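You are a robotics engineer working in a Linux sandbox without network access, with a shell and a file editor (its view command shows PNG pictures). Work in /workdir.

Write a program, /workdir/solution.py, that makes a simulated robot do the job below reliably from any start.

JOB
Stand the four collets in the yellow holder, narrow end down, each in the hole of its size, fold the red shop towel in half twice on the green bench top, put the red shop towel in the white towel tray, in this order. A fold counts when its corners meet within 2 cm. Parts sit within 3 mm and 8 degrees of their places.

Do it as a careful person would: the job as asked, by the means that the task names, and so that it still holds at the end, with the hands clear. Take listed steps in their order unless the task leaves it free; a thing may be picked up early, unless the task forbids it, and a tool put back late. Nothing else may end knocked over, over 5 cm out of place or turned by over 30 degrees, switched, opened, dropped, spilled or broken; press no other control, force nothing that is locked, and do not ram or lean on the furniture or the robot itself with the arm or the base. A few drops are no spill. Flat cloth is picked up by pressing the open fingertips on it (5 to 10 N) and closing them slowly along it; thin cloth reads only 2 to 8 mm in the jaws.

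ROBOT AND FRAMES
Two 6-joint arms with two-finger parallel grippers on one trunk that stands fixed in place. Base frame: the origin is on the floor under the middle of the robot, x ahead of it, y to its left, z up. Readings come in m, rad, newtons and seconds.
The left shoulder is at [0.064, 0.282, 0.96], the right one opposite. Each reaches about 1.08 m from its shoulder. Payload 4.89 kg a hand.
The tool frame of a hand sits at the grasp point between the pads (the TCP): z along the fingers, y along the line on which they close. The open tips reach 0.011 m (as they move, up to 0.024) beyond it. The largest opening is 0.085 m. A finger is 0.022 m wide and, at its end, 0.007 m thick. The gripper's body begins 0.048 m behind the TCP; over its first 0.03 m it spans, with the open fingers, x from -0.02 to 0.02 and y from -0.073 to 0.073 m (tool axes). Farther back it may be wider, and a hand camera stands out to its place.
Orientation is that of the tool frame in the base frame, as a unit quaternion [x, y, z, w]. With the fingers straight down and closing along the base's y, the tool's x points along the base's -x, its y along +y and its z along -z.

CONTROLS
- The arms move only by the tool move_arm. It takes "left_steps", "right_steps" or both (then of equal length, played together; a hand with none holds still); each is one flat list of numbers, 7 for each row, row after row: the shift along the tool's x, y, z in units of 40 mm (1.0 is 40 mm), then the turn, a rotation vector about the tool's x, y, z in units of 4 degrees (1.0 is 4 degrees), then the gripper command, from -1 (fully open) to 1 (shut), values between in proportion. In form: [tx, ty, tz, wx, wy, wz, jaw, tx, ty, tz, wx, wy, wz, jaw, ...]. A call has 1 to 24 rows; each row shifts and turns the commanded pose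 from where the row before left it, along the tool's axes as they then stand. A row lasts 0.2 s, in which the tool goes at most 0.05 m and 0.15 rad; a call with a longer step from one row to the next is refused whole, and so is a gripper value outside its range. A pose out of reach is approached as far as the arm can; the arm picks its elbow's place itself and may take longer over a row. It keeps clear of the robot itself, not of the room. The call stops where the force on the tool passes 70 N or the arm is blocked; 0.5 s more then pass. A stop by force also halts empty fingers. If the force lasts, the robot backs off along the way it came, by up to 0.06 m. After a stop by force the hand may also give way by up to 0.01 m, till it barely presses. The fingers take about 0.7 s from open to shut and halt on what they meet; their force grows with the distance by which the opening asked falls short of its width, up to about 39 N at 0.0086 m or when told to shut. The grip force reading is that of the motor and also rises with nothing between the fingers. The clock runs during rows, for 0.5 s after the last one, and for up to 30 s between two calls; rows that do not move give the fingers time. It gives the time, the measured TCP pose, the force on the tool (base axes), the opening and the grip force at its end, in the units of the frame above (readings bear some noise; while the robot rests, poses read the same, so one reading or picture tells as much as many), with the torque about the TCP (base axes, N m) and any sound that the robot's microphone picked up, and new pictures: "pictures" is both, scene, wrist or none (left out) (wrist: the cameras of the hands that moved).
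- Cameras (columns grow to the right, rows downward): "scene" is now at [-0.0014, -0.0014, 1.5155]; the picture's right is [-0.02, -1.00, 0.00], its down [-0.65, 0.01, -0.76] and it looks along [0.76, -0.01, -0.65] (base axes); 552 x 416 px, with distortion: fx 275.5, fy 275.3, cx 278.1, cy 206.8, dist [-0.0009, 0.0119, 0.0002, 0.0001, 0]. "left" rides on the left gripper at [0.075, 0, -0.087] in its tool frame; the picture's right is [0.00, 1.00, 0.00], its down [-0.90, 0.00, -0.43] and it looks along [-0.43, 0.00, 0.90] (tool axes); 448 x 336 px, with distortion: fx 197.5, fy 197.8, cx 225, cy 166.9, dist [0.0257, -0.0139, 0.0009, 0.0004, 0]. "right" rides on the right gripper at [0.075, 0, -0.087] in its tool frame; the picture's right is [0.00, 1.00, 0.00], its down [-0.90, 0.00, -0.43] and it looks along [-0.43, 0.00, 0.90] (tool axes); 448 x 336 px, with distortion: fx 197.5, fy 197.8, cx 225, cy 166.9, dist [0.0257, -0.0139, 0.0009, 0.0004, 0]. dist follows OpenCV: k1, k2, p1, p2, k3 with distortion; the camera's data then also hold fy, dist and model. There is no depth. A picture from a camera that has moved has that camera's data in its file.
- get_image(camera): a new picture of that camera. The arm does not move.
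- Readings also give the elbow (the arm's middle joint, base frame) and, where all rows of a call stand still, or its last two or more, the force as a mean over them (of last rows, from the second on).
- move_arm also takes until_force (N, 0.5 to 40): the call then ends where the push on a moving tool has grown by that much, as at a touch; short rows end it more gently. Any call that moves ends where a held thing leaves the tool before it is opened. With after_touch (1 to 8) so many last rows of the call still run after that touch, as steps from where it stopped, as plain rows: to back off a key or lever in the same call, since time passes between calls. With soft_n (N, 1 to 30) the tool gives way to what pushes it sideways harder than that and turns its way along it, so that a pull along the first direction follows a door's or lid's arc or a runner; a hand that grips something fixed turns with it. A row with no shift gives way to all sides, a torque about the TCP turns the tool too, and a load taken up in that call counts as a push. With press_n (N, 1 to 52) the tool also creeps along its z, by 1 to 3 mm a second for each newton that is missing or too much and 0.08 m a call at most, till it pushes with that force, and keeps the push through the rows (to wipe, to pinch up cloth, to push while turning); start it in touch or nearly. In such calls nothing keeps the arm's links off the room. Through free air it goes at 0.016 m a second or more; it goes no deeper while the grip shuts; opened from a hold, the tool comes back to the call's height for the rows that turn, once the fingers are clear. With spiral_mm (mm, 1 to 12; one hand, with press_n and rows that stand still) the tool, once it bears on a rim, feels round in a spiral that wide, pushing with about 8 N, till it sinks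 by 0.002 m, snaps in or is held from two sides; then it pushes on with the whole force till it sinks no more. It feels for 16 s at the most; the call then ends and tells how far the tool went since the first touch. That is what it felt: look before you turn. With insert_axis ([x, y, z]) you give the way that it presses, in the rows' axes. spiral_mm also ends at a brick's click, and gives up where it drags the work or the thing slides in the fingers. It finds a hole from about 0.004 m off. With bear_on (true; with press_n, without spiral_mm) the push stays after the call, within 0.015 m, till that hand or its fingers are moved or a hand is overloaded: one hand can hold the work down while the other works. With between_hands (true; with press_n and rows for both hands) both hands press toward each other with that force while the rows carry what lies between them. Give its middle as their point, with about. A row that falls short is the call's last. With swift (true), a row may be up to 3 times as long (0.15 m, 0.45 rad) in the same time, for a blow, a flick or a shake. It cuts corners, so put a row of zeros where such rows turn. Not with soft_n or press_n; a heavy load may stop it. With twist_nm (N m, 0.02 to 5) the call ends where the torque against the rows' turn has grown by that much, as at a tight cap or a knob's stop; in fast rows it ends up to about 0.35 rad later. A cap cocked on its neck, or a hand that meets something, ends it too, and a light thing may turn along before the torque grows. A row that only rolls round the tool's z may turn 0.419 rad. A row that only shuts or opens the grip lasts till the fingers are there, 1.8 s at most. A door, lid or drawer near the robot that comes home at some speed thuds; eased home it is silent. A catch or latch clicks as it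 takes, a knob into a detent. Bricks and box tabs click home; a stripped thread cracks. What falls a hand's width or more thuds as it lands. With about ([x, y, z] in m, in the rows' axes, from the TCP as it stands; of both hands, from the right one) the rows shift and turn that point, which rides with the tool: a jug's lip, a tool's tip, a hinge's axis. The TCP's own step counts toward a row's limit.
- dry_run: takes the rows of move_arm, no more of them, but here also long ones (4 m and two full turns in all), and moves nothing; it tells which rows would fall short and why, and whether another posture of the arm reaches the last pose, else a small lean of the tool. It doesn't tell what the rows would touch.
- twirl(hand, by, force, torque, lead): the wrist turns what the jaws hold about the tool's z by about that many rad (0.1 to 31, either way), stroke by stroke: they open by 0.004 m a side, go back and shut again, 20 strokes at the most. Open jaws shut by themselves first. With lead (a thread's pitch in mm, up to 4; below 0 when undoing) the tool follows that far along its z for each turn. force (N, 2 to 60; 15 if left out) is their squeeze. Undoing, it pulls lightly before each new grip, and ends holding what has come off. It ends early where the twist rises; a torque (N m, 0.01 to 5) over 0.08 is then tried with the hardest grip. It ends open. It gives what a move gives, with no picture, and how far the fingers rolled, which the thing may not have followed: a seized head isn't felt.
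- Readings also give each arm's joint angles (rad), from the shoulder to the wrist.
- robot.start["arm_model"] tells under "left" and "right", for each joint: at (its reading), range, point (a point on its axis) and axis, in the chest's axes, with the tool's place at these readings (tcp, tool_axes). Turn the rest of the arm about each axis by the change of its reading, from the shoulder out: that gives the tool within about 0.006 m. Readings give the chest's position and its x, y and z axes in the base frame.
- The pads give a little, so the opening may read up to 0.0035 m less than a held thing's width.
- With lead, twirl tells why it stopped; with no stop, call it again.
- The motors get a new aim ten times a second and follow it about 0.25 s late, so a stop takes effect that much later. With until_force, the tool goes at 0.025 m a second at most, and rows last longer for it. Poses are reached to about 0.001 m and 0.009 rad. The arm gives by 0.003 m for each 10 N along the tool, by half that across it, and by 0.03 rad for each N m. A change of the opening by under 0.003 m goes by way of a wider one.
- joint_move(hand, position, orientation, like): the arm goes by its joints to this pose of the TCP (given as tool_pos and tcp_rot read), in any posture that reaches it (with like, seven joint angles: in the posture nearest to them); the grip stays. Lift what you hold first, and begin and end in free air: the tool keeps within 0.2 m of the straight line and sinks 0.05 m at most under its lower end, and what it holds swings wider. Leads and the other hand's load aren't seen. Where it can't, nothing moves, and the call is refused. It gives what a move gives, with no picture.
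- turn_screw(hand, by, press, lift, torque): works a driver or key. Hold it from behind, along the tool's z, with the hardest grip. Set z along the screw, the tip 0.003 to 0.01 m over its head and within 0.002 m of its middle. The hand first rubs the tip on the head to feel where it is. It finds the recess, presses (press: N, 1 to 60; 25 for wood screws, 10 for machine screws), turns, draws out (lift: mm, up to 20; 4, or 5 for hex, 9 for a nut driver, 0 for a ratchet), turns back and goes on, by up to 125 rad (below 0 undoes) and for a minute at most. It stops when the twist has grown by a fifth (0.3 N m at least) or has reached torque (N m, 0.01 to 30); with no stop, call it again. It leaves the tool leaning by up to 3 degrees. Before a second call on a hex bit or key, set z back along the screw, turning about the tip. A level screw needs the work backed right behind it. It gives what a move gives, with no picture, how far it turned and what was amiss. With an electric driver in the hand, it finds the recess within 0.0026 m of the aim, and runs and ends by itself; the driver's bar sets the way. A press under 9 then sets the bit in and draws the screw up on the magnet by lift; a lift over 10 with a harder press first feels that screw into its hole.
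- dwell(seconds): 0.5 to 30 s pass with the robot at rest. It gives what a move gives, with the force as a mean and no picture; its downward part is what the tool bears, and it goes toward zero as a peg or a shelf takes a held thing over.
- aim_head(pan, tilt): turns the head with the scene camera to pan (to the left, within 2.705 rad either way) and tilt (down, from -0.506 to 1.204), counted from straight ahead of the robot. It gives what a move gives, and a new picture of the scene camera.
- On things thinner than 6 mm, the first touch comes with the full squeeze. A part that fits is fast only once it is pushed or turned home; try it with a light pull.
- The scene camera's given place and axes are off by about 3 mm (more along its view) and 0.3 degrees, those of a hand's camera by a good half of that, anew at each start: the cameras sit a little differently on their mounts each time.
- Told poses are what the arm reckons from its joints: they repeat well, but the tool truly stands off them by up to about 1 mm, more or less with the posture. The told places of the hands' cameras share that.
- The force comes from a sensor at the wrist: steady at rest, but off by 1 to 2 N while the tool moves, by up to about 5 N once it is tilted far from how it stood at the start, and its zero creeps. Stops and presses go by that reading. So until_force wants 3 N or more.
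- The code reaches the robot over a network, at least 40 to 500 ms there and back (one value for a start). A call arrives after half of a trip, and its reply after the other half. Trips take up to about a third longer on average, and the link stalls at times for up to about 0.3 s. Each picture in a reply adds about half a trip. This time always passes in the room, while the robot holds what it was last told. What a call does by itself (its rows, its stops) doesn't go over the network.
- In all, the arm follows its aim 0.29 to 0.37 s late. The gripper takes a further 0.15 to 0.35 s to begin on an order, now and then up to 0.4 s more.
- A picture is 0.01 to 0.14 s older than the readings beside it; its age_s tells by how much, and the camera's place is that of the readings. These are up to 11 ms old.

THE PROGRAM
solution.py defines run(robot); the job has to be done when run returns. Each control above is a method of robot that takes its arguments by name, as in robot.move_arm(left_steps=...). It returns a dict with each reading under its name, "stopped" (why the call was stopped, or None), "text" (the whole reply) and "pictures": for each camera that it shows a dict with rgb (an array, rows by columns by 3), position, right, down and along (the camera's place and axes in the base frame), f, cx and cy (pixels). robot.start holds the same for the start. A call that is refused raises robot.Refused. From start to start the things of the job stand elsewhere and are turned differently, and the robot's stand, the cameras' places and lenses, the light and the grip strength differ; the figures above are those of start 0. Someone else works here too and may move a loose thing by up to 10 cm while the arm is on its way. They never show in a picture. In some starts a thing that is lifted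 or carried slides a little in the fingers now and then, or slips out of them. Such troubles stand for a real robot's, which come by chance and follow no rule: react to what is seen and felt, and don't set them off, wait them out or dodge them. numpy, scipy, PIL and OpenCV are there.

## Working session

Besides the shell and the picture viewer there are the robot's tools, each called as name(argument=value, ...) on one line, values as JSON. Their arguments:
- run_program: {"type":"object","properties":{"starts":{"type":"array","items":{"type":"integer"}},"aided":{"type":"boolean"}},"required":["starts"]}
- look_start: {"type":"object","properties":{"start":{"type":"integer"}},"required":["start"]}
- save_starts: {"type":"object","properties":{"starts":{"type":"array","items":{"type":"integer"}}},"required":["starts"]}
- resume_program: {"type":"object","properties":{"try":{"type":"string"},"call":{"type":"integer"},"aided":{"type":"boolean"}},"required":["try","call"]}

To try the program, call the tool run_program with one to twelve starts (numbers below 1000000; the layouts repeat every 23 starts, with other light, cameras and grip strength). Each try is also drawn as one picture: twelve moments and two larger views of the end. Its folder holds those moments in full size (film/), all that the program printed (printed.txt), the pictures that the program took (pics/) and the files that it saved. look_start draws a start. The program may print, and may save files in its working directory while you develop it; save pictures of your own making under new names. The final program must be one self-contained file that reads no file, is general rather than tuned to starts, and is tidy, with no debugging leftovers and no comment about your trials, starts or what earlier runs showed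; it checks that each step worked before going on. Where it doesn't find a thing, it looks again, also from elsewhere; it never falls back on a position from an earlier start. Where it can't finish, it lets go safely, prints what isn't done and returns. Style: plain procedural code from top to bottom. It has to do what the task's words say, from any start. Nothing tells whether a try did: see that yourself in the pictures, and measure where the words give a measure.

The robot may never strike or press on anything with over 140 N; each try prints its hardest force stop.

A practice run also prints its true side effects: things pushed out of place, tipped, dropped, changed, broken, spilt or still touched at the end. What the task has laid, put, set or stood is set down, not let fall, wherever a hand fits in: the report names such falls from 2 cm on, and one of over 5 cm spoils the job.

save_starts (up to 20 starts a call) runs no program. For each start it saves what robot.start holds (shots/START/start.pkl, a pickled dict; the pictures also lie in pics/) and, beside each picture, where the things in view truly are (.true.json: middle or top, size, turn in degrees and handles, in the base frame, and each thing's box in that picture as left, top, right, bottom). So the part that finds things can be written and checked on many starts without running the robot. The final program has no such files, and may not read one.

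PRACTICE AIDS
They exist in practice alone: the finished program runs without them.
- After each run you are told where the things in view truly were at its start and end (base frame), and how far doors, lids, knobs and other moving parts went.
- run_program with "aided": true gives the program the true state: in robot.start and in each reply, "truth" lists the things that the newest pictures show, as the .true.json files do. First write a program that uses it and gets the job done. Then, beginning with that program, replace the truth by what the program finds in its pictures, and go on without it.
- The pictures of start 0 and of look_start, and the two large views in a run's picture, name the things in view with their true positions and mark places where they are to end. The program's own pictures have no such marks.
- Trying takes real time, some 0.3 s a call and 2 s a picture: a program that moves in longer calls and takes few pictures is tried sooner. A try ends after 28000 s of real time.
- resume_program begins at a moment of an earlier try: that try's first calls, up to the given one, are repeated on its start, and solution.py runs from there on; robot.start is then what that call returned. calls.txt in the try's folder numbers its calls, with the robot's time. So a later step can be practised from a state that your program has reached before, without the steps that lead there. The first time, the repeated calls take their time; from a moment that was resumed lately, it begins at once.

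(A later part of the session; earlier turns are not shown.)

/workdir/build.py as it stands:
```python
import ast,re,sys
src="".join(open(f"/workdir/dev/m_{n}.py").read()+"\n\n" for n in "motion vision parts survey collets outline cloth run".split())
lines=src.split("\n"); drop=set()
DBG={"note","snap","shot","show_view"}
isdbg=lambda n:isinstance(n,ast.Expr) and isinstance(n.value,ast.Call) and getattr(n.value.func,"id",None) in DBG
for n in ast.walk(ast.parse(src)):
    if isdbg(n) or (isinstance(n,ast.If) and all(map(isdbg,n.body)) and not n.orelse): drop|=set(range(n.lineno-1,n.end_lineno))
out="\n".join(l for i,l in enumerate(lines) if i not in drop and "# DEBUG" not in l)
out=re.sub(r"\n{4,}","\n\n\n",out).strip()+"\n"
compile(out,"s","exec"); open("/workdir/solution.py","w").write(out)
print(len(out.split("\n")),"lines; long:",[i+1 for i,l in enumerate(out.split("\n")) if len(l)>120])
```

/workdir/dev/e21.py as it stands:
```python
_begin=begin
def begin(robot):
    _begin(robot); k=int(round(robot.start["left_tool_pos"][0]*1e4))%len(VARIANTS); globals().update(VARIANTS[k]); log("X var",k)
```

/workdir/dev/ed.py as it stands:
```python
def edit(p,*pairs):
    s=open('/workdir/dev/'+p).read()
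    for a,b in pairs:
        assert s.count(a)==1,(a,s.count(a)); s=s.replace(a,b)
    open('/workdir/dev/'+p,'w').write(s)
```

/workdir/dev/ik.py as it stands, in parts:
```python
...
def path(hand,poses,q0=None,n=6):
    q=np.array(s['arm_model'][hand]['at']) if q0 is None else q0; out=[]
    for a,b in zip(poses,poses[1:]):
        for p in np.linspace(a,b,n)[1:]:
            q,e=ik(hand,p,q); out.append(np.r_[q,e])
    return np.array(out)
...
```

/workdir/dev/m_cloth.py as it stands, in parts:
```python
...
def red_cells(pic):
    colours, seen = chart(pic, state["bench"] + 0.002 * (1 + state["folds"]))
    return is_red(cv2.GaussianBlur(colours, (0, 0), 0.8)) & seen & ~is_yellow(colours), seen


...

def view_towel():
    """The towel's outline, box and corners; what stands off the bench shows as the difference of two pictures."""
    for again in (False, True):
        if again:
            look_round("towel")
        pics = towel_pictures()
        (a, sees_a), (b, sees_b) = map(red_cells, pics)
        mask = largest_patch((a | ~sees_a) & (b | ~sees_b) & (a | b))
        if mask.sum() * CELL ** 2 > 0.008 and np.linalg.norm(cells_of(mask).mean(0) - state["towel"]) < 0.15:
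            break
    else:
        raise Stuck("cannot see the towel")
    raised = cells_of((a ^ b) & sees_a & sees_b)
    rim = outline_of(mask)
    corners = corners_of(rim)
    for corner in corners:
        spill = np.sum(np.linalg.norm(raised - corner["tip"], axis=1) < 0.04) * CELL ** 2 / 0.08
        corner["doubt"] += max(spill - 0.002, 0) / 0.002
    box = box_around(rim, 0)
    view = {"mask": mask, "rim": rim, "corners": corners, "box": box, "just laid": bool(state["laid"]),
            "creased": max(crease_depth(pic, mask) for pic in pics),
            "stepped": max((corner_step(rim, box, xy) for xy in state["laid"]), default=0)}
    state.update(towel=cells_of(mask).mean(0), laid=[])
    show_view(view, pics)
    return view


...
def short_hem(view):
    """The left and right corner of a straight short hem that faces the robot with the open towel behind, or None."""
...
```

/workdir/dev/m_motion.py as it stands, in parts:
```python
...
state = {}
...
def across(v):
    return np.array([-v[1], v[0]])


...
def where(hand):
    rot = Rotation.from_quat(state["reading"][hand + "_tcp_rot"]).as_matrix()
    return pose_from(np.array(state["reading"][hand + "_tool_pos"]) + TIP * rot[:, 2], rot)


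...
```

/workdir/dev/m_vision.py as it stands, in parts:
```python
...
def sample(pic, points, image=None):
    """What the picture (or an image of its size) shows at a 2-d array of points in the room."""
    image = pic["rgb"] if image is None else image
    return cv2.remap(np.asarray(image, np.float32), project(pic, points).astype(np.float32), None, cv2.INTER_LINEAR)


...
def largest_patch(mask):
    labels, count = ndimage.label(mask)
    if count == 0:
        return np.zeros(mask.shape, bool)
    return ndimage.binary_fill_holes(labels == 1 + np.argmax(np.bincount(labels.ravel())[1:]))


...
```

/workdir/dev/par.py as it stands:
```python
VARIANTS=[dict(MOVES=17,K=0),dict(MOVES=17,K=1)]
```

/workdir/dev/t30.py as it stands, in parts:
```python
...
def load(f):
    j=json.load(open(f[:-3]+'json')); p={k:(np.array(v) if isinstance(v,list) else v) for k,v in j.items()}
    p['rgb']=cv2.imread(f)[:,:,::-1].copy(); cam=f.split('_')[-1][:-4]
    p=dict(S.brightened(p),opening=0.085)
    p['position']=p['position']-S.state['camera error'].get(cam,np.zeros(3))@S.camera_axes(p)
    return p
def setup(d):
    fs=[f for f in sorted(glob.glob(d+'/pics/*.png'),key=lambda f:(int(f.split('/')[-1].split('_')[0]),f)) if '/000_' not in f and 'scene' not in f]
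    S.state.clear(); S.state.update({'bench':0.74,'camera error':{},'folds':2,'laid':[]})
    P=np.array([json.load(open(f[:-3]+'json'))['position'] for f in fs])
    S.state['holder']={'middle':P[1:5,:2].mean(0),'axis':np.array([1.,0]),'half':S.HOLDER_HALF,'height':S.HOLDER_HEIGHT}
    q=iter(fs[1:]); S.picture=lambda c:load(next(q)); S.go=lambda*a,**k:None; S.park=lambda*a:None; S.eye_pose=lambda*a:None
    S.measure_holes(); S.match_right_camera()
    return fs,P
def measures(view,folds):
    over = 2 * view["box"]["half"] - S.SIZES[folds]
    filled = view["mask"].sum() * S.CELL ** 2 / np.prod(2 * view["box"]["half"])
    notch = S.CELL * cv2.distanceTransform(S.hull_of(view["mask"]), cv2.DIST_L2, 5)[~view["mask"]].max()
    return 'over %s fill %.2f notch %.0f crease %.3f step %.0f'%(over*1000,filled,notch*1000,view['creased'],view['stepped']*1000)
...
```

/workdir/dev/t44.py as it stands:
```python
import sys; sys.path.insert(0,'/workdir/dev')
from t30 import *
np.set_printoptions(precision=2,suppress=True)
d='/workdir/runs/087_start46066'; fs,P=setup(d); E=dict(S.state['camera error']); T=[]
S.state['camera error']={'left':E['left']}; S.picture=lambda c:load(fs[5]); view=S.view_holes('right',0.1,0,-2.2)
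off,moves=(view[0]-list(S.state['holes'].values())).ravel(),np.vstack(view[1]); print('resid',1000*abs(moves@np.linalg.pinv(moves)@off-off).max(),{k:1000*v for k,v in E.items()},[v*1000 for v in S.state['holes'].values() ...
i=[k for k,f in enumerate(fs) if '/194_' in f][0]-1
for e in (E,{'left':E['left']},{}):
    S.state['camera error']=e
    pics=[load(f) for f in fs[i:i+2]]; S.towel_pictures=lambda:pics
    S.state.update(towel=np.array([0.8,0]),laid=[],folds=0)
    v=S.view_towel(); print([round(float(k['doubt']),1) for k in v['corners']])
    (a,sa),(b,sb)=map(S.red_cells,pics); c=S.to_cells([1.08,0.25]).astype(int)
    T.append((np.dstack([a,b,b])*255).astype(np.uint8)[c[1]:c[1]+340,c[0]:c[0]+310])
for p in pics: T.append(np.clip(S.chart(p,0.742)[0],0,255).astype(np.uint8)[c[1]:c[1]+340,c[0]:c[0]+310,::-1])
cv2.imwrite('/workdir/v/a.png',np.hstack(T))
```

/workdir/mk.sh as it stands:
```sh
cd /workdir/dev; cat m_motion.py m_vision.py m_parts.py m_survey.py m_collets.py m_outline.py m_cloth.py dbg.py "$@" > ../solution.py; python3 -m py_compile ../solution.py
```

```bash
cd /workdir; cat dev/t30.py; cat dev/t34.py; cat dev/t35.py; ls runs | tail -30; cat dev/m_run.py
```

```text
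import glob,json,sys,numpy as np,cv2
sys.path.insert(0,'/workdir')
import solution as S
from multiprocessing import Pool
np.set_printoptions(precision=1,suppress=True,linewidth=200)
def load(f):
    j=json.load(open(f[:-3]+'json')); p={k:(np.array(v) if isinstance(v,list) else v) for k,v in j.items()}
    p['rgb']=cv2.imread(f)[:,:,::-1].copy(); cam=f.split('_')[-1][:-4]
    p=dict(S.brightened(p),opening=0.085)
    p['position']=p['position']-S.state['camera error'].get(cam,np.zeros(3))@S.camera_axes(p)
    return p
def setup(d):
    fs=[f for f in sorted(glob.glob(d+'/pics/*.png'),key=lambda f:(int(f.split('/')[-1].split('_')[0]),f)) if '/000_' not in f and 'scene' not in f]
    S.state.clear(); S.state.update({'bench':0.74,'camera error':{},'folds':2,'laid':[]})
    P=np.array([json.load(open(f[:-3]+'json'))['position'] for f in fs])
    S.state['holder']={'middle':P[1:5,:2].mean(0),'axis':np.array([1.,0]),'half':S.HOLDER_HALF,'height':S.HOLDER_HEIGHT}
    q=iter(fs[1:]); S.picture=lambda c:load(next(q)); S.go=lambda*a,**k:None; S.park=lambda*a:None; S.eye_pose=lambda*a:None
    S.measure_holes(); S.match_right_camera()
    return fs,P
def measures(view,folds):
    over = 2 * view["box"]["half"] - S.SIZES[folds]
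    filled = view["mask"].sum() * S.CELL ** 2 / np.prod(2 * view["box"]["half"])
    notch = S.CELL * cv2.distanceTransform(S.hull_of(view["mask"]), cv2.DIST_L2, 5)[~view["mask"]].max()
    return 'over %s fill %.2f notch %.0f crease %.3f step %.0f'%(over*1000,filled,notch*1000,view['creased'],view['stepped']*1000)
def one(d):
    fs,P=setup(d); out=[]
    for i in range(14,len(fs)-1):
        if 'left' in fs[i] and 'right' in fs[i+1] and P[i,2]>1.12 and P[i+1,2]>1.12 and P[i-1,2]<0.92 and 'right' in fs[i-1] and 'left' in fs[i-2] and P[i-3,2]<0.98 and P[i-5,2]<0.98 :
            pics=[load(f) for f in fs[i:i+2]]; S.towel_pictures=lambda:pics
            S.state.update(towel=np.array([0.74,P[i:i+2,1].mean()]),laid=[],folds=2)
            try: v=S.view_towel()
            except Exception as e: continue
            b=v['box']; folds=1 if b['half'][0]>0.13 else 2
            if folds==1: continue
            S.state['folds']=folds
            cs=[b['middle']+s*b['half'][0]*b['axis']+t*b['half'][1]*S.across(b['axis']) for s in(1,-1) for t in(1,-1)]
            cs=sorted(cs,key=lambda c:c[0])
            S.state['laid']=cs[2:] if folds==2 else cs[:2]
            v=S.view_towel()
            out.append('%s #%s %s %s'%(d[-5:],fs[i+1].split('/')[-1][:3],'ok ' if S.is_folded(v,folds) else 'REJ',measures(v,folds)))
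    return out
if __name__=='__main__':
    ds=[d for r in sys.argv[1:] for d in sorted(glob.glob(f'/workdir/runs/{r}_*'))]
    with Pool(4) as p:
        for o in p.map(one,ds): print('\n'.join(o))
import sys; sys.path.insert(0,'/workdir/dev')
from t30 import *
def one(d):
    fs,P=setup(d)
    if 'right' not in fs[-2]: return ''
    pics=[load(f) for f in fs[-3:-1]]; S.towel_pictures=lambda:pics
    S.state.update(towel=P[-3:-1,:2].mean(0),laid=[],folds=2)
    v=S.view_towel(); b=v['box']
    cs=[b['middle']+s*b['half'][0]*b['axis']+t*b['half'][1]*S.across(b['axis']) for s in(-1,1) for t in(-1,1)]
    o=[]
    for c in cs[::-1]:
        S.state['laid']=[c]; v=S.view_towel(); o.append('%.3f/%.0f'%(v['creased'],1000*v['stepped']))
    return '%s %s | %s'%(d[-5:],measures(v,2),' '.join(o[:3]))
ds=[d for r in sys.argv[1:] for d in sorted(glob.glob(f'/workdir/runs/{r}_*'))]
with Pool(4) as p: print('\n'.join(p.map(one,ds)))
import glob,json,sys,numpy as np,cv2
sys.path.insert(0,'/workdir')
import solution as S
from multiprocessing import Pool
np.set_printoptions(precision=1,suppress=True,linewidth=200)
def load(f):
    j=json.load(open(f[:-3]+'json')); p={k:(np.array(v) if isinstance(v,list) else v) for k,v in j.items()}
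    p['rgb']=cv2.imread(f)[:,:,::-1].copy(); cam=f.split('_')[-1][:-4]
    p=dict(S.brightened(p),opening=0.085)
    p['position']=p['position']-S.state['camera error'].get(cam,np.zeros(3))@S.camera_axes(p)
    return p
def setup(d):
    fs=[f for f in sorted(glob.glob(d+'/pics/*.png'),key=lambda f:(int(f.split('/')[-1].split('_')[0]),f)) if '/000_' not in f and 'scene' not in f]
    S.state.clear(); S.state.update({'bench':0.74,'camera error':{},'folds':2,'laid':[]})
    P=np.array([json.load(open(f[:-3]+'json'))['position'] for f in fs])
    S.state['holder']={'middle':P[1:5,:2].mean(0),'axis':np.array([1.,0]),'half':S.HOLDER_HALF,'height':S.HOLDER_HEIGHT}
    q=iter(fs[1:]); S.picture=lambda c:load(next(q)); S.go=lambda*a,**k:None; S.park=lambda*a:None; S.eye_pose=lambda*a:None
    S.measure_holes(); S.match_right_camera()
    return fs,P
def measures(view,folds):
    over = 2 * view["box"]["half"] - S.SIZES[folds]
    filled = view["mask"].sum() * S.CELL ** 2 / np.prod(2 * view["box"]["half"])
    notch = S.CELL * cv2.distanceTransform(S.hull_of(view["mask"]), cv2.DIST_L2, 5)[~view["mask"]].max()
    return 'over %s fill %.2f notch %.0f crease %.3f step %.0f'%(over*1000,filled,notch*1000,view['creased'],view['stepped']*1000)
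def one(d):
    fs,P=setup(d); out=[]
    for i in range(14,len(fs)-1):
        if 'left' in fs[i] and 'right' in fs[i+1] and P[i,2]>1.12 and P[i+1,2]>1.12 and P[i-1,2]<0.92 and 'right' in fs[i-1] and 'left' in fs[i-2] and P[i-3,2]<1.05 and "right" in fs[i-3] and P[i-1,2]<0.89:
            pics=[load(f) for f in fs[i:i+2]]; S.towel_pictures=lambda:pics
            S.state.update(towel=np.array([0.74,P[i:i+2,1].mean()]),laid=[],folds=2)
            try: v=S.view_towel()
            except Exception as e: continue
            b=v['box']; folds=1 if b['half'][0]>0.13 else 2
            if folds==2: continue
            S.state['folds']=folds
            cs=[b['middle']+s*b['half'][0]*b['axis']+t*b['half'][1]*S.across(b['axis']) for s in(1,-1) for t in(1,-1)]
            cs=sorted(cs,key=lambda c:c[0])
            S.state['laid']=cs[2:] if folds==2 else cs[:2]
            v=S.view_towel()
            out.append('%s #%s %s %s'%(d[-5:],fs[i+1].split('/')[-1][:3],'ok ' if S.is_folded(v,folds) else 'REJ',measures(v,folds)))
    return out
if __name__=='__main__':
    ds=[d for r in sys.argv[1:] for d in sorted(glob.glob(f'/workdir/runs/{r}_*'))]
    with Pool(4) as p:
        for o in p.map(one,ds): print('\n'.join(o))
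085_start46010
085_start46011
085_start46024
085_start46034
085_start46036
085_start46042
085_start46045
085_start46050
086_start46010
086_start46011
086_start46024
086_start46029
086_start46034
086_start46036
086_start46042
086_start46045
086_start46050
086_start46051
087_start46056
087_start46057
087_start46058
087_start46059
087_start46060
087_start46061
087_start46062
087_start46063
087_start46064
087_start46065
087_start46066
087_start46067


# ---------------------------------------------------------------- the job

def let_go():
    """Sets whatever is still held down on the bench, opens the jaws and takes the arms aside."""
    holders = [hand for hand in HANDS if state["jaws"][hand] == 0 and opening(hand) > 0.0006]
    if holders:
        lift_hands(holders, 0.06)
        middle = np.mean([where(hand)[1] for hand in holders])
        depth, height = (0.18, 0.45) if opening(holders[0]) < 0.015 else (0.06, 0.08)
        down = {hand: pose((state["front"] + depth, state["lane"] + where(hand)[1] - middle), state["bench"] + 0.004,
                           yaw=where(hand)[5]) for hand in holders}
        travel([{hand: within_reach(hand, shifted(q, height * UP)) for hand, q in down.items()},
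                {hand: within_reach(hand, shifted(q, 0.06 * UP)) for hand, q in down.items()}], step=0.03)
        travel([{hand: within_reach(hand, q) for hand, q in down.items()}], step=0.004, until_force=4)
        set_jaws(holders, 0.06, rest=2)
    lift_hands(HANDS, 0.08)
    set_jaws(HANDS, OPEN)
    park(HANDS)


def run(robot):
    state.clear()
    state.update({"robot": robot, "reading": robot.start, "jaws": dict.fromkeys(HANDS, OPEN), "camera error": {},
                  "bench": BENCH_HEIGHT, "collets": {}, "met": set(), "folds": 0, "dragged": False,
                  "layered": False, "open side": 1, "tried": [], "slides": 0, "laid": []})
    begin(robot)  # DEBUG
    to_do = ["stand the collets in the holder", "fold the towel twice and put it in the tray"]
    try:
        survey()
        note("lane", state["lane"], state["front"], state["bench"])
        stand_collets()
        first = to_do.pop(0)
        fold_and_stow_towel()
        to_do = [first]
        park(HANDS)
        seat_collets(unseated_collets())
        print("Done: the collets stand in the holder and the folded towel lies in the tray.")
        note("DONE")
    except (Stuck, robot.Refused, ValueError, IndexError) as trouble:
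        print(f"Not done: {'; '.join(to_do)} ({trouble}).")
        note("STUCK", trouble)
    let_go()
```

```bash
cd /workdir; cat > dev/t45.py <<'EOF'
import sys; sys.path.insert(0,'/workdir/dev')
from t30 import *
def best(a,sa,b,sb,R=6):
    sc=np.zeros((2*R+1,2*R+1))
    for i in range(-R,R+1):
        for j in range(-R,R+1):
            bb=np.roll(b,(i,j),(0,1)); ss=np.roll(sb,(i,j),(0,1))
            sc[i+R,j+R]=np.sum((a^bb)&sa&ss)
    k=np.unravel_index(sc.argmin(),sc.shape)
    return (np.array(k)-R)*S.CELL*1000, sc[R,R], sc.min()
def one(d):
    try: fs,P=setup(d)
    except Exception as e: return d+' '+str(e)
    out=[]
    for i in range(14,len(fs)-1):
        if 'left' in fs[i] and 'right' in fs[i+1] and P[i,2]>1.1 and P[i+1,2]>1.1 and abs(P[i,2]-P[i+1,2])<0.01:
            pics=[load(f) for f in fs[i:i+2]]
            S.state['folds']=0
            (a,sa),(b,sb)=map(S.red_cells,pics)
            a=S.largest_patch(a); b=S.largest_patch(b)
            r,c=np.where(a|b); sl=np.s_[max(r.min()-10,0):r.max()+10,max(c.min()-10,0):c.max()+10]
            out.append(best(a[sl],sa[sl],b[sl],sb[sl])[0])
            if len(out)>=12: break
    out=np.array(out)
    return '%s n %d x %s  y %s   errL %s errR %s'%(d[-5:],len(out),out[:,0].astype(int),out[:,1].astype(int),1000*S.state['camera error']['left'],1000*S.state['camera error'].get('right',np.zeros(3)))
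ds=[d for r in sys.argv[1:] for d in sorted(glob.glob(f'/workdir/runs/{r}_*'))]
print(S.CELL)
with Pool(4) as p: print('\n'.join(p.map(one,ds)))
EOF
time python3 dev/t45.py 087 084 083; python3 dev/t44.py; nproc
```

```text
0.0015
46056 n 10 x [ 0  0  0  0  0 -1  0  0 -3  0]  y [3 1 1 1 3 1 1 4 6 9]   errL [ 0.8 -1.9  4.9] errR [-1.3 -1.   1.4]
46057 n 12 x [ 1 -1  0  1  3  1  1  3  1  1  0  0]  y [ 6  3  0  6  4  1  0  1 -3 -3 -1 -1]   errL [-0.3 -1.4  0.6] errR [0.7 2.2 4.9]
46058 n 10 x [ 1  3  0  0  0 -1  0  0 -1  0]  y [-1 -1 -3 -3 -1 -1 -3  1  3  4]   errL [ 1.2 -0.8  3.3] errR [-2.  -2.3 -2.9]
46059 n 9 x [3 4 3 1 3 1 1 4 1]  y [-4 -3 -4 -3 -3 -3  0  1  1]   errL [-1.4 -1.3 -0. ] errR [-2.3 -0.8  0.7]
46060 n 10 x [ 1 -1  3  3  1  1  1  1 -1  1]  y [ 7  7 -1 -1  0  0 -1  1  4  6]   errL [-1.  -1.8 -0.4] errR [0.2 1.5 2.3]
46061 n 10 x [ 1 -6 -1 -1 -1 -1 -1 -3 -6 -1]  y [ 4  6 -3 -3 -4 -3 -3  1  4  6]   errL [-1.3 -0.6  0.8] errR [-2.8 -0.3  3. ]
46062 n 10 x [ 6  1  1  1  1  1  1  1 -3  1]  y [9 9 0 0 1 1 0 4 9 9]   errL [-0.4 -2.1  0. ] errR [ 0.8 -0.9  0.8]
46063 n 10 x [ 1  1  0  0  0  0  0  0 -3  0]  y [-1  0 -1 -1 -1 -1 -1  1  4  4]   errL [-0.4 -3.9  6.5] errR [-0.  -2.5 -1.2]
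46064 n 10 x [ 0  0  0  0  0 -1  0  0 -3  0]  y [-1 -1 -1 -1  0  0 -1  1  4  4]   errL [-0.9 -1.2 -0.6] errR [-2.3  0.5  2.1]
46065 n 10 x [ 1  1  1  1  0  0  0  0 -1  1]  y [ 1 -1 -1 -1  0 -1 -1  1  4  6]   errL [ 0.8 -1.1  1. ] errR [-0.6  1.4  0.4]
46066 n 12 x [4 6 4 6 4 4 4 4 4 4 6 4]  y [-3 -4 -3 -4 -4 -4 -3 -4 -4 -3 -3 -4]   errL [-0.3 -0.7 -0.4] errR [0.9 1.3 4.9]
46067 n 9 x [ 6  0  0  0  0  0  1 -3  1]  y [9 0 0 1 0 0 3 4 4]   errL [-1.6  0.   0.7] errR [-1.5 -0.5 -1. ]
46044 n 9 x [ 4  1  1  1  0  1  0 -1  1]  y [ 7 -3 -3 -3 -1 -4  0  1  3]   errL [-1.  -2.2 -2.1] errR [-0.9  0.5 -1.4]
46045 n 9 x [ 4  1  1  1  1  1  1 -1  1]  y [ 1 -3 -3 -1 -1 -3  0  3  3]   errL [ 0.6  0.1 -1. ] errR [-0.7  0.3  0.8]
46046 n 10 x [0 0 0 0 0 0 0 0 1 0]  y [ 0 -3 -1 -1 -1 -1 -1  3  1 -1]   errL [ 0.6 -1.2 -0.6] errR [-0.8 -1.  -3.8]
46047 n 10 x [-3 -1 -1 -1 -1 -1 -1 -1 -3 -1]  y [ 3 -3 -3 -3 -3 -3 -4  1  3  0]   errL [ 0.4 -0.3 -0. ] errR [0.3 0.3 2.2]
46048 n 9 x [0 1 1 1 1 1 1 1 1]  y [ 1 -1 -1  0  0 -1  7  7  3]   errL [-0.  -0.8  3.2] errR [ 0.8 -1.   6.8]
46049 n 10 x [3 1 1 1 1 1 1 1 1 1]  y [0 0 0 0 0 0 0 4 3 3]   errL [-1.1  0.8  0.4] errR [-1.3 -3.2  2. ]
46050 n 12 x [0 0 0 0 0 0 0 0 0 0 1 3]  y [3 0 0 0 1 0 0 9 9 7 1 3]   errL [-0.8 -2.2  0.9] errR [ 1.1 -1.1 -1.6]
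46051 n 10 x [ 1 -4  1  0  0  0  0  1  0  0]  y [7 6 0 0 1 1 0 4 6 4]   errL [-1.7 -1.8  0.3] errR [-0.3 -1.2  2.2]
46052 n 9 x [ 7  0  0 -1 -1  0  0  1  0]  y [ 6 -3 -3 -1 -3 -3  3  0  0]   errL [-1.2 -2.2  1.5] errR [-1.7  0.5  7.9]
46053 n 10 x [1 1 0 1 1 0 1 0 0 1]  y [-1 -1 -1 -1  0 -1 -1  3  3  4]   errL [-0.2 -0.8  0.8] errR [-0.8 -0.8  2.1]
46054 n 10 x [6 1 0 0 0 0 0 0 1 0]  y [ 6  3 -1 -1 -1 -1 -1  3  1  0]   errL [ 1.6 -1.4  2.9] errR [1.5 1.1 1.4]
46055 n 11 x [3 1 0 0 0 0 1 0 0 4 0]  y [9 4 1 3 3 4 3 1 6 9 9]   errL [-0.5 -2.2  0.1] errR [-0.9 -1.8  1.4]
46010 n 12 x [1 3 3 3 3 3 3 1 1 3 3 1]  y [ 1 -3 -3 -1 -1 -1 -1 -1  0 -1 -1 -1]   errL [ 1.7 -1.7  1.4] errR [ 1.4 -0.   4.1]
46011 n 12 x [ 0 -3 -3 -3 -4 -4 -3 -1 -1 -1 -1 -1]  y [ 9  3  3  4  4  1  0 -1 -1 -1  0  0]   errL [-0.7 -1.9  0.5] errR [-2.3 -1.4  1.4]
46013 n 9 x [0 0 0 0 0 0 0 3 0]  y [-3 -3 -3 -1 -3 -3  1  6  4]   errL [-2.5 -0.8 -0.7] errR [-1.6 -0.4  2. ]
46034 n 12 x [ 0 -1  0  0  1  1  0  1  1  1  1  1]  y [9 7 1 3 1 1 1 1 3 3 3 9]   errL [-2.4 -0.6  0.4] errR [-1.7  0.8 -1.2]
46036 n 12 x [ 0  0  0 -1  0  0  0 -1  0  1  0  0]  y [1 1 1 1 1 1 9 4 1 1 0 0]   errL [-0.6 -1.3  4.7] errR [0.8 0.3 5.1]
46037 n 10 x [1 0 3 3 3 1 3 3 3 3]  y [ 6  3 -3 -3 -1 -1 -3  6  4  1]   errL [-0.5 -1.6 -0.7] errR [ 0.7 -2.8 -0.7]
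46038 n 12 x [ 3 -4  0 -1  0 -1 -1 -1 -1  0 -4 -1]  y [ 6  9  0  0  0 -1  0  0  0  3  6  4]   errL [ 0.3 -0.4  1. ] errR [-2.4  0.2  3.5]
46039 n 10 x [ 1 -1 -1 -1 -1 -1 -1 -3 -3 -1]  y [9 9 1 1 3 1 1 6 9 6]   errL [ 0.5 -2.5  0.2] errR [-2.2 -1.6  1.8]
46040 n 10 x [ 3  4  1  1  1  1  1  1 -1  1]  y [1 3 1 1 1 1 0 6 9 7]   errL [ 0.4 -0.8 -4.1] errR [-2.5 -1.8  5.8]
46041 n 10 x [ 0  0  0  0  0 -1  0  0 -1  0]  y [ 0 -1 -1 -1  0  0  0  4  4  3]   errL [-0.9 -3.8 -0.4] errR [-4.4 -1.5 -0.8]
46042 n 10 x [0 1 0 0 0 1 0 0 3 0]  y [1 0 0 1 1 3 4 9 6 3]   errL [-1.1 -1.2  1. ] errR [-1.5 -0.   6.9]
46043 n 11 x [-1 -1 -1 -1 -3 -1 -3 -1 -3 -1 -1]  y [ 0 -1  0 -1 -1  0  0  0  4  6  3]   errL [ 1.6 -2.2  6.1] errR [-1.1  1.7  0.5]
resid 0.34389441973525825 {'left': array([-0.32, -0.74, -0.38]), 'right': array([0.91, 1.3 , 4.86])} [array([720.69, 251.2 , 760.  ]), array([766.9 , 251.37, 760.  ]), array([818.96, 251.67, 760.  ]), array([874.96, 252.02, 760.  ])]
[3.0, 9.9, 3.8, 1.6, 4.5]
[2.3, 4.6, 2.2, 3.8]
[2.0, 5.7, 1.6, 3.5]
2
real	1m45.892s
user	3m3.914s
sys	0m20.052s
```

```bash
cd /workdir; grep -n "OVERSIZE\|^SIZES\|^SHORT\|^LONG" dev/m_motion.py; (time python3 dev/t30.py 087; python3 dev/t35.py 087) 2>&1 | grep -v '^$'
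```

```text
38:SHORT, LONG = 0.293, 0.402
39:SIZES = [(LONG, SHORT), (SHORT, LONG / 2), (LONG / 2, SHORT / 2)]
40:OVERSIZE = {1: (0.016, 0.0128), 2: (0.022, 0.014)}
46056 #256 ok  over [8.5 6. ] fill 0.98 notch 3 crease 0.021 step 7
46057 #366 ok  over [11.7  3.4] fill 0.97 notch 3 crease 0.024 step 12
46058 #251 ok  over [13.   4.5] fill 0.97 notch 3 crease 0.018 step 7
46059 #236 ok  over [10.5  2.7] fill 0.96 notch 4 crease 0.023 step 8
46060 #249 ok  over [11.5  4.5] fill 0.98 notch 3 crease 0.020 step 5
46061 #285 ok  over [14.3  5.2] fill 0.95 notch 6 crease 0.024 step 4
46062 #285 ok  over [9.9 4.5] fill 0.98 notch 3 crease 0.028 step 8
46063 #251 ok  over [11.5  6. ] fill 0.97 notch 3 crease 0.017 step 7
46064 #250 ok  over [11.5  6. ] fill 0.98 notch 3 crease 0.022 step 9
46065 #250 ok  over [10.  6.] fill 0.98 notch 3 crease 0.018 step 7
46066 #839 ok  over [15.6 -1.4] fill 0.96 notch 3 crease 0.029 step 8
46067 #237 ok  over [11.1  5.8] fill 0.97 notch 2 crease 0.017 step 6
real	0m25.924s
user	0m43.398s
sys	0m6.348s
46056 #204 ok  over [3.5 7. ] fill 0.99 notch 2 crease 0.024 step 7
46057 #316 ok  over [5.9 6.9] fill 0.98 notch 3 crease 0.022 step 8
46058 #199 ok  over [3.8 6.9] fill 0.98 notch 3 crease 0.015 step 7
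46059 #183 ok  over [3.3 7.1] fill 0.97 notch 4 crease 0.021 step 9
46060 #197 ok  over [7.3 6.5] fill 0.98 notch 3 crease 0.023 step 7
46061 #233 ok  over [3.7 9.4] fill 0.97 notch 4 crease 0.020 step 13
46062 #234 ok  over [5.  8.3] fill 0.98 notch 3 crease 0.030 step 5
46063 #199 ok  over [5.  8.4] fill 0.97 notch 3 crease 0.019 step 9
46064 #197 ok  over [7.5 8.3] fill 0.98 notch 4 crease 0.025 step 8
46065 #197 ok  over [6.4 7. ] fill 0.98 notch 3 crease 0.016 step 11
46066 #787 ok  over [8.1 6.6] fill 0.96 notch 6 crease 0.036 step 15
46066 #124 REJ over [15.9  7.5] fill 0.95 notch 6 crease 0.031 step 30
46067 #185 ok  over [7.9 7.2] fill 0.98 notch 3 crease 0.022 step 6
```

```bash
cd /workdir/dev; python3 - <<'EOF'
from ed import edit
edit('m_cloth.py',
('''def view_towel():
''','''def matched_cells(pics):
    """The red cells of both pictures. Height shifts them along y only, so a shift along x is an error and is undone."""
    first, second = (np.array(red_cells(pic)) for pic in pics)

    def matched(rows):
        return (*np.roll(first, -(rows // 2), 1), *np.roll(second, rows - rows // 2, 1))

    def mismatch(rows):
        a, sees_a, b, sees_b = matched(rows)
        return np.sum((a ^ b) & sees_a & sees_b)

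    return matched(min(sorted(range(-5, 6), key=abs), key=mismatch))


def view_towel():
'''),
('''        (a, sees_a), (b, sees_b) = map(red_cells, pics)
''','''        a, sees_a, b, sees_b = matched_cells(pics)
'''))
EOF
cd ..; python3 build.py; cat > dev/t46.py <<'EOF'
import sys; sys.path.insert(0,'/workdir/dev')
from t30 import *
np.set_printoptions(precision=3,suppress=True)
d=sorted(glob.glob(f'/workdir/runs/*_start{sys.argv[1]}'))[-1]
fs,P=setup(d); new=S.matched_cells; old=lambda pics:(*S.red_cells(pics[0]),*S.red_cells(pics[1]))
def one(i):
    pics=[load(f) for f in fs[i:i+2]]; S.towel_pictures=lambda:pics; o=[]
    for m in (old,new):
        S.matched_cells=m
        S.state.update(towel=np.array([0.78,P[i:i+2,1].mean()]),laid=[],folds=0)
        try: v=S.view_towel()
        except Exception: return ''
        hem=S.short_hem(v)
        o.append(hem and ('x %.3f %.3f len %.3f'%(hem[0]['tip'][0],hem[1]['tip'][0],np.linalg.norm(hem[0]['tip']-hem[1]['tip'])),[round(float(h['doubt']),1) for h in hem]))
    return '%s area %.2f %s'%(fs[i+1].split('/')[-1][:4],v['mask'].sum()*S.CELL**2/S.SHORT/S.LONG,o)
idx=[i for i in range(14,len(fs)-1) if 'left' in fs[i] and 'right' in fs[i+1] and P[i,2]>1.1 and P[i+1,2]>1.1 and abs(P[i,2]-P[i+1,2])<0.01]
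with Pool(2) as p: print('\n'.join(p.map(one,idx)))
EOF
time python3 dev/t46.py 46066
```

```text
1694 lines; long: []
120_ area 0.30 [None, None]
133_ area 0.45 [None, None]
150_ area 0.46 [None, None]
181_ area 0.94 [('x 0.616 0.789 len 0.280', [2.3, 3.9]), ('x 0.613 0.790 len 0.283', [0.9, 2.4])]
194_ area 0.96 [('x 0.631 0.645 len 0.293', [3.8, 1.6]), ('x 0.635 0.643 len 0.292', [1.5, 1.7])]
205_ area 0.91 [None, None]
235_ area 0.92 [('x 0.756 0.615 len 0.289', [2.6, 3.2]), ('x 0.754 0.612 len 0.290', [1.8, 3.0])]
247_ area 0.98 [('x 0.649 0.634 len 0.291', [3.4, 3.4]), ('x 0.646 0.632 len 0.292', [2.0, 2.6])]
275_ area 0.91 [('x 0.628 0.637 len 0.290', [4.7, 3.1]), ('x 0.630 0.634 len 0.289', [1.2, 2.4])]
286_ area 0.88 [None, None]
312_ area 0.69 [('x 0.772 0.652 len 0.289', [2.8, 1.9]), ('x 0.768 0.651 len 0.289', [1.7, 2.3])]
323_ area 0.71 [None, ('x 0.642 0.638 len 0.294', [2.4, 2.4])]
334_ area 0.65 [None, None]
360_ area 0.47 [None, None]
371_ area 0.51 [None, None]
400_ area 0.69 [None, None]
418_ area 0.67 [('x 0.684 0.832 len 0.278', [6.5, 1.8]), ('x 0.681 0.832 len 0.278', [5.9, 1.5])]
430_ area 0.69 [('x 0.636 0.649 len 0.283', [4.8, 1.9]), ('x 0.638 0.649 len 0.282', [6.7, 2.0])]
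440_ area 0.63 [None, None]
451_ area 0.64 [None, None]
476_ area 0.53 [None, None]
487_ area 0.51 [None, None]
516_ area 0.53 [None, None]
536_ area 0.48 [None, None]
562_ area 0.94 [('x 0.622 0.774 len 0.281', [3.9, 1.8]), ('x 0.619 0.777 len 0.282', [3.1, 1.7])]
573_ area 0.97 [('x 0.632 0.649 len 0.289', [6.0, 2.1]), ('x 0.634 0.647 len 0.289', [2.8, 1.6])]
583_ area 0.95 [None, None]
594_ area 0.93 [None, None]
618_ area 0.67 [('x 0.653 0.772 len 0.279', [2.5, 4.6]), ('x 0.650 0.770 len 0.279', [0.8, 3.9])]
630_ area 0.69 [('x 0.642 0.649 len 0.291', [2.6, 5.1]), ('x 0.639 0.646 len 0.289', [1.4, 4.9])]
640_ area 0.64 [None, None]
665_ area 0.56 [None, None]
683_ area 0.62 [('x 0.656 0.784 len 0.280', [2.6, 4.2]), ('x 0.653 0.783 len 0.280', [1.0, 4.1])]
694_ area 0.63 [None, ('x 0.642 0.645 len 0.287', [1.3, 3.7])]
704_ area 0.61 [None, ('x 0.639 0.654 len 0.265', [1.2, 5.7])]
714_ area 0.59 [None, None]
742_ area 0.90 [('x 0.619 0.775 len 0.285', [3.7, 2.4]), ('x 0.617 0.777 len 0.283', [3.6, 2.1])]
754_ area 0.97 [('x 0.631 0.647 len 0.289', [4.0, 1.8]), ('x 0.632 0.645 len 0.286', [2.5, 1.5])]
787_ area 0.53 [None, None]
799_ area 0.52 [None, None]
810_ area 0.52 [None, None]
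839_ area 0.26 [None, None]
851_ area 0.26 [None, None]
862_ area 0.26 [None, None]


957_ area 0.17 [None, None]


1006 area 0.51 [None, None]
1017 area 0.58 [None, None]
1027 area 0.57 [None, None]
1052 area 0.67 [None, None]
1077 area 0.69 [None, None]
1101 area 0.50 [None, None]
1112 area 0.52 [None, None]
1140 area 0.80 [None, None]
1150 area 0.77 [('x 0.655 0.727 len 0.267', [4.3, 2.5]), None]
1161 area 0.80 [('x 0.641 0.648 len 0.286', [5.7, 2.1]), ('x 0.639 0.648 len 0.283', [4.7, 2.8])]
1171 area 0.77 [None, None]
1181 area 0.73 [None, None]
1206 area 0.69 [('x 0.637 0.778 len 0.288', [2.4, 2.3]), ('x 0.635 0.779 len 0.289', [1.2, 2.1])]
1217 area 0.71 [('x 0.635 0.645 len 0.294', [3.8, 2.2]), ('x 0.639 0.643 len 0.292', [1.5, 2.3])]
1248 area 0.53 [None, None]

1276 area 0.38 [None, None]


1335 area 0.44 [None, None]
1352 area 0.29 [None, None]
real	0m32.928s
user	0m49.140s
sys	0m8.448s
```

```bash
cd /workdir; (python3 dev/t35.py 087 086 084 083; echo; echo SECOND; python3 dev/t30.py 087 086 084 083) 2>&1 | grep -v '^$'
```

```text
46056 #204 ok  over [3.5 7. ] fill 0.99 notch 2 crease 0.024 step 7
46057 #316 ok  over [5.9 6.9] fill 0.98 notch 3 crease 0.022 step 8
46058 #199 ok  over [3.8 6.9] fill 0.98 notch 3 crease 0.015 step 7
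46059 #183 ok  over [3.2 8.5] fill 0.97 notch 4 crease 0.021 step 8
46060 #197 ok  over [7.3 8. ] fill 0.98 notch 3 crease 0.023 step 7
46061 #233 ok  over [ 3.7 10.9] fill 0.97 notch 4 crease 0.020 step 14
46062 #234 ok  over [5.  9.8] fill 0.98 notch 3 crease 0.030 step 7
46063 #199 ok  over [5.  8.4] fill 0.97 notch 3 crease 0.019 step 9
46064 #197 ok  over [7.5 8.3] fill 0.98 notch 4 crease 0.025 step 8
46065 #197 ok  over [6.4 7. ] fill 0.98 notch 3 crease 0.016 step 11
46066 #787 REJ over [ 8.3 10.4] fill 0.96 notch 6 crease 0.043 step 20
46066 #124 REJ over [16.7 10.9] fill 0.95 notch 6 crease 0.032 step 34
46067 #185 ok  over [7.9 7.2] fill 0.98 notch 3 crease 0.022 step 6
46010 #355 REJ over [74.4 95.5] fill 0.94 notch 8 crease 0.050 step 6
46044 #206 ok  over [3.5 8.5] fill 0.97 notch 4 crease 0.018 step 12
46045 #186 ok  over [1.6 7.4] fill 0.98 notch 3 crease 0.019 step 10
46046 #199 ok  over [3.3 7. ] fill 0.98 notch 3 crease 0.027 step 12
46047 #199 ok  over [1.1 7.8] fill 0.98 notch 3 crease 0.018 step 10
46048 #188 ok  over [6.  8.6] fill 0.97 notch 4 crease 0.025 step 11
46049 #200 ok  over [4.3 7.2] fill 0.98 notch 3 crease 0.033 step 11
46050 #304 ok  over [5.9 9.7] fill 0.97 notch 3 crease 0.043 step 8
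46050 #633 ok  over [ 7.4 10.5] fill 0.97 notch 4 crease 0.038 step 9
46050 #809 ok  over [ 9.5 10. ] fill 0.98 notch 3 crease 0.027 step 10
46051 #198 ok  over [6.9 9.1] fill 0.97 notch 3 crease 0.023 step 8
46052 #203 ok  over [4.4 8.2] fill 0.97 notch 4 crease 0.025 step 8
46053 #197 ok  over [3.5 7. ] fill 0.98 notch 3 crease 0.025 step 8
46054 #245 ok  over [3.5 6.6] fill 0.98 notch 4 crease 0.025 step 11
46055 #236 ok  over [4.3 7.7] fill 0.98 notch 3 crease 0.018 step 4
46010 #198 REJ over [9.7 7.3] fill 0.95 notch 6 crease 0.030 step 43
46010 #345 ok  over [6.5 8.8] fill 0.97 notch 4 crease 0.022 step 8
46011 #307 ok  over [5.4 8.6] fill 0.96 notch 4 crease 0.054 step 6
46013 #173 ok  over [3.5 7. ] fill 0.98 notch 3 crease 0.025 step 7
46034 #275 ok  over [8.3 9.8] fill 0.97 notch 3 crease 0.023 step 12
46036 #170 ok  over [4.3 6.2] fill 0.98 notch 3 crease 0.023 step 7
46036 #357 ok  over [2.7 7.6] fill 0.98 notch 3 crease 0.016 step 9
46037 #196 ok  over [3.7 7. ] fill 0.97 notch 4 crease 0.046 step 11
46038 #253 ok  over [5. 7.] fill 0.98 notch 4 crease 0.021 step 11
46039 #198 ok  over [3.5 8.5] fill 0.99 notch 2 crease 0.021 step 6
46040 #202 ok  over [5.  8.5] fill 0.98 notch 3 crease 0.023 step 8
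46041 #207 ok  over [2.7 8.1] fill 0.98 notch 3 crease 0.022 step 8
46042 #254 ok  over [ 5. 10.] fill 0.97 notch 3 crease 0.027 step 7
46043 #214 ok  over [4.7 9.2] fill 0.97 notch 4 crease 0.030 step 9
SECOND
46056 #256 ok  over [8.5 6. ] fill 0.98 notch 3 crease 0.021 step 7
46057 #366 ok  over [11.7  3.6] fill 0.97 notch 3 crease 0.024 step 9
46058 #251 ok  over [13.   4.5] fill 0.97 notch 3 crease 0.018 step 7
46059 #236 ok  over [10.5  4.2] fill 0.96 notch 4 crease 0.023 step 8
46060 #249 ok  over [11.5  6. ] fill 0.98 notch 3 crease 0.020 step 6
46061 #285 ok  over [13.6  7.6] fill 0.95 notch 6 crease 0.024 step 7
46062 #285 ok  over [9.9 6. ] fill 0.98 notch 3 crease 0.028 step 7
46063 #251 ok  over [11.5  6. ] fill 0.97 notch 3 crease 0.017 step 7
46064 #250 ok  over [11.5  6. ] fill 0.98 notch 3 crease 0.022 step 9
46065 #250 ok  over [10.  6.] fill 0.98 notch 3 crease 0.018 step 7
46066 #839 ok  over [16.4  2. ] fill 0.96 notch 3 crease 0.029 step 11
46067 #237 ok  over [11.5  6. ] fill 0.97 notch 2 crease 0.017 step 6
46044 #259 ok  over [11.8  4.9] fill 0.96 notch 4 crease 0.025 step 7
46045 #238 ok  over [11.5  4.5] fill 0.97 notch 4 crease 0.015 step 5
46046 #251 ok  over [13.6  1.4] fill 0.97 notch 3 crease 0.024 step 9
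46047 #251 ok  over [14.6  6.8] fill 0.96 notch 3 crease 0.018 step 7
46048 #240 ok  over [12.7  5.8] fill 0.97 notch 3 crease 0.031 step 7
46049 #252 ok  over [11.5  2.9] fill 0.97 notch 2 crease 0.019 step 10
46050 #355 ok  over [11.5  7.5] fill 0.98 notch 3 crease 0.018 step 14
46050 #685 REJ over [10.2  5.3] fill 0.95 notch 5 crease 0.148 step 22
46050 #858 ok  over [12.9  3.4] fill 0.95 notch 3 crease 0.030 step 10
46051 #250 ok  over [11.5  4.5] fill 0.99 notch 2 crease 0.021 step 8
46052 #255 ok  over [15.8  1.1] fill 0.97 notch 4 crease 0.027 step 15
46053 #249 ok  over [12.4  6. ] fill 0.97 notch 3 crease 0.020 step 6
46054 #296 ok  over [12.3  1.1] fill 0.97 notch 3 crease 0.024 step 8
46055 #287 ok  over [8.5 6. ] fill 0.99 notch 2 crease 0.016 step 7
46010 #398 ok  over [13.   1.5] fill 0.96 notch 3 crease 0.091 step 8
46011 #357 ok  over [11.5  4.5] fill 0.97 notch 3 crease 0.089 step 10
46013 #226 ok  over [11.5  6. ] fill 0.97 notch 3 crease 0.027 step 5
46034 #326 ok  over [9.9 5.4] fill 0.96 notch 3 crease 0.053 step 15
46036 #226 REJ over [10.   1.5] fill 0.95 notch 3 crease 0.122 step 7
46036 #407 ok  over [8.5 4.5] fill 0.98 notch 3 crease 0.018 step 8
46037 #249 ok  over [12.7  5.1] fill 0.97 notch 3 crease 0.019 step 15
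46038 #304 ok  over [8.5 4.5] fill 0.98 notch 2 crease 0.019 step 6
46039 #250 ok  over [10.  6.] fill 0.98 notch 3 crease 0.017 step 9
46040 #254 ok  over [10.   6.4] fill 0.98 notch 3 crease 0.033 step 6
46041 #259 ok  over [11.8  4.9] fill 0.97 notch 3 crease 0.026 step 9
46042 #305 ok  over [11.6  2.3] fill 0.96 notch 3 crease 0.049 step 8
46043 #266 ok  over [12.6  4.6] fill 0.97 notch 3 crease 0.021 step 9
```

```bash
cd /workdir; sed -i 's/v=S.view_towel(); b=v\[.box.\]/\n    try: v=S.view_towel()\n    except Exception: return d[-5:]+" unseen"\n    b=v["box"]/' dev/t34.py; python3 dev/t34.py 087 086 084 2>&1 | grep -v '^$'
```

```text
46056 over [12.8  6.3] fill 0.96 notch 4 crease 0.028 step 5 | 0.029/8 0.023/4 0.041/5
46057 over [11.5  7.8] fill 0.96 notch 3 crease 0.015 step 12 | 0.021/7 0.017/4 0.025/4
46058 over [13.1  8.1] fill 0.96 notch 3 crease 0.017 step 11 | 0.029/4 0.019/2 0.023/4
46059 over [15.1  3.9] fill 0.96 notch 3 crease 0.034 step 9 | 0.019/4 0.029/6 0.020/8
46060 over [14.6  8.3] fill 0.96 notch 3 crease 0.020 step 10 | 0.034/3 0.022/2 0.026/5
46061 over [15.  6.] fill 0.96 notch 3 crease 0.021 step 6 | 0.027/5 0.021/7 0.027/9
46062 over [12.8 11.1] fill 0.95 notch 3 crease 0.026 step 4 | 0.042/8 0.024/5 0.038/6
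46063 over [14.   7.7] fill 0.96 notch 3 crease 0.015 step 10 | 0.021/5 0.018/5 0.019/8
46064 over [11.9  9.8] fill 0.97 notch 3 crease 0.026 step 11 | 0.028/3 0.028/6 0.033/6
46065 over [14.8 10.1] fill 0.96 notch 4 crease 0.018 step 9 | 0.028/3 0.021/9 0.028/6
46066 over [197.  -28.6] fill 0.72 notch 27 crease 0.000 step 150 | 0.289/50 0.189/41 0.030/8
46067 over [11.3  7.7] fill 0.96 notch 3 crease 0.022 step 12 | 0.028/8 0.016/9 0.025/4
46044 over [13.1  7.7] fill 0.96 notch 3 crease 0.020 step 9 | 0.028/5 0.022/6 0.029/4
46045 over [13.2  6.8] fill 0.96 notch 4 crease 0.017 step 8 | 0.026/5 0.015/11 0.023/7
46046 over [14.6  3.5] fill 0.97 notch 2 crease 0.022 step 13 | 0.031/7 0.021/4 0.031/5
46047 over [14.6  2.6] fill 0.96 notch 3 crease 0.015 step 12 | 0.022/4 0.017/5 0.022/6
46048 over [14.9  4.7] fill 0.97 notch 3 crease 0.024 step 7 | 0.029/7 0.027/6 0.028/7
46049 over [14.4  3.6] fill 0.97 notch 3 crease 0.020 step 4 | 0.042/4 0.022/9 0.022/5
46050 over [19.   5.6] fill 0.96 notch 4 crease 0.020 step 4 | 0.036/8 0.032/6 0.026/9
46051 over [15.4  5.9] fill 0.97 notch 3 crease 0.022 step 14 | 0.030/5 0.020/3 0.035/8
46052 over [17.7  2.7] fill 0.96 notch 4 crease 0.022 step 5 | 0.050/5 0.028/5 0.036/3
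46053 over [16.1  8. ] fill 0.96 notch 3 crease 0.015 step 13 | 0.028/3 0.017/5 0.021/6
46054 over [15.4  3. ] fill 0.97 notch 4 crease 0.019 step 4 | 0.024/7 0.020/13 0.021/9
46055 over [13.1  6.9] fill 0.96 notch 3 crease 0.022 step 4 | 0.014/4 0.017/5 0.016/3
```

```bash
cd /workdir; cat > dev/t47.py <<'EOF'
import sys; sys.path.insert(0,'/workdir/dev')
from t30 import *
d='/workdir/runs/087_start46066'
fs,P=setup(d); new=S.matched_cells; old=lambda pics:(*S.red_cells(pics[0]),*S.red_cells(pics[1]))
N=[int(f.split('/')[-1].split('_')[0]) for f in fs]
print([(f.split('/')[-1],p) for f,p,n in zip(fs,np.round(P,2).tolist(),N) if 862<n<957])
i=[i for i in range(len(fs)-1) if 862<N[i]<957 and 'right' in fs[i] and 'right' in fs[i+1] and P[i,2]>1.05 and P[i+1,2]>1.05 and N[i+1]-N[i]<4][0]
pics=[load(f) for f in fs[i:i+2]]; S.towel_pictures=lambda:pics; T=[]
for m in (old,new):
    S.matched_cells=m
    S.state.update(towel=P[i:i+2,:2].mean(0),laid=[],folds=2)
    v=S.view_towel(); b=v['box']
    cs=[b['middle']+s*b['half'][0]*b['axis']+t*b['half'][1]*S.across(b['axis']) for s in(-1,1) for t in(-1,1)]
    o=[]
    for c in cs[::-1]:
        S.state['laid']=[c]; v=S.view_towel(); o.append('%.3f/%.0f'%(v['creased'],1000*v['stepped']))
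    print(fs[i],measures(v,2),o)
m=b['middle']; c=0.0005
g=np.dstack([m[0]-np.mgrid[-300:300,-250:250][0]*c,m[1]-np.mgrid[-300:300,-250:250][1]*c,np.full((600,500),0.748)])
cv2.imwrite('/workdir/v/a.png',np.hstack([np.clip(S.sample(p,g),0,255).astype(np.uint8)[:,:,::-1] for p in pics]))
EOF
python3 dev/t47.py
```

```text
[('864_left.png', [0.71, 0.16, 0.92]), ('865_right.png', [0.8, -0.12, 0.92]), ('882_left.png', [0.76, 0.09, 1.04]), ('883_right.png', [0.96, -0.24, 1.12]), ('897_right.png', [0.91, -0.41, 1.11]), ('900_right.png', [0.91, -0.26, 1.11]), ('903_right.png', [0.78, -0.3, 0.93]), ('917_right.png', [0.9, -0.41, 1.11]), ('920_right.png', [0.9, -0.26, 1.11]), ('923_right.png', [0.88, -0.43, 0.93]), ('940_left.png', [0.8, 0.21, 1.14]), ('941_right.png', [0.8, -0.17, 1.14]), ('945_left.png', [0.8, 0.22, 1.14]), ('946_right.png', [0.8, -0.16, 1.14]), ('949_left.png', [0.89, 0.13, 0.91]), ('956_left.png', [0.8, 0.24, 1.14])]
/workdir/runs/087_start46066/pics/897_right.png over [16.8  6.2] fill 0.95 notch 4 crease 0.019 step 22 ['0.022/7', '0.032/19', '0.025/7', '0.019/22']
/workdir/runs/087_start46066/pics/897_right.png over [18.   6.8] fill 0.95 notch 4 crease 0.019 step 20 ['0.022/7', '0.032/9', '0.025/9', '0.019/20']
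```

View /workdir/v/a.png

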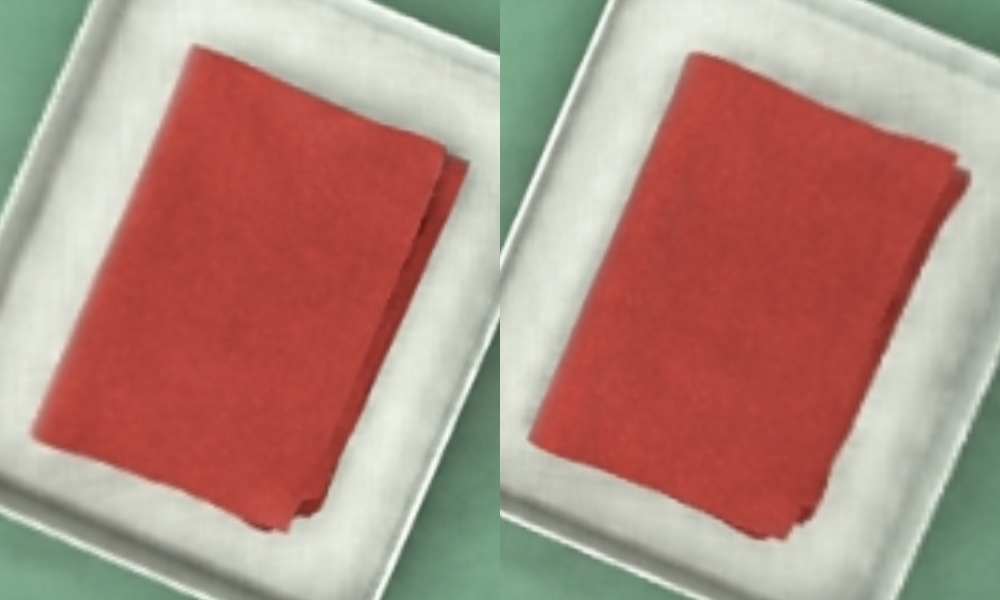

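```bash
cd /workdir; cat full.sh; sh full.sh '[dict(MOVES=24)]'; wc -l solution.py
```

```text
echo "VARIANTS=$1" > /workdir/dev/par.py; sh /workdir/mk.sh par.py m_run.py e21.py
1808 solution.py
```

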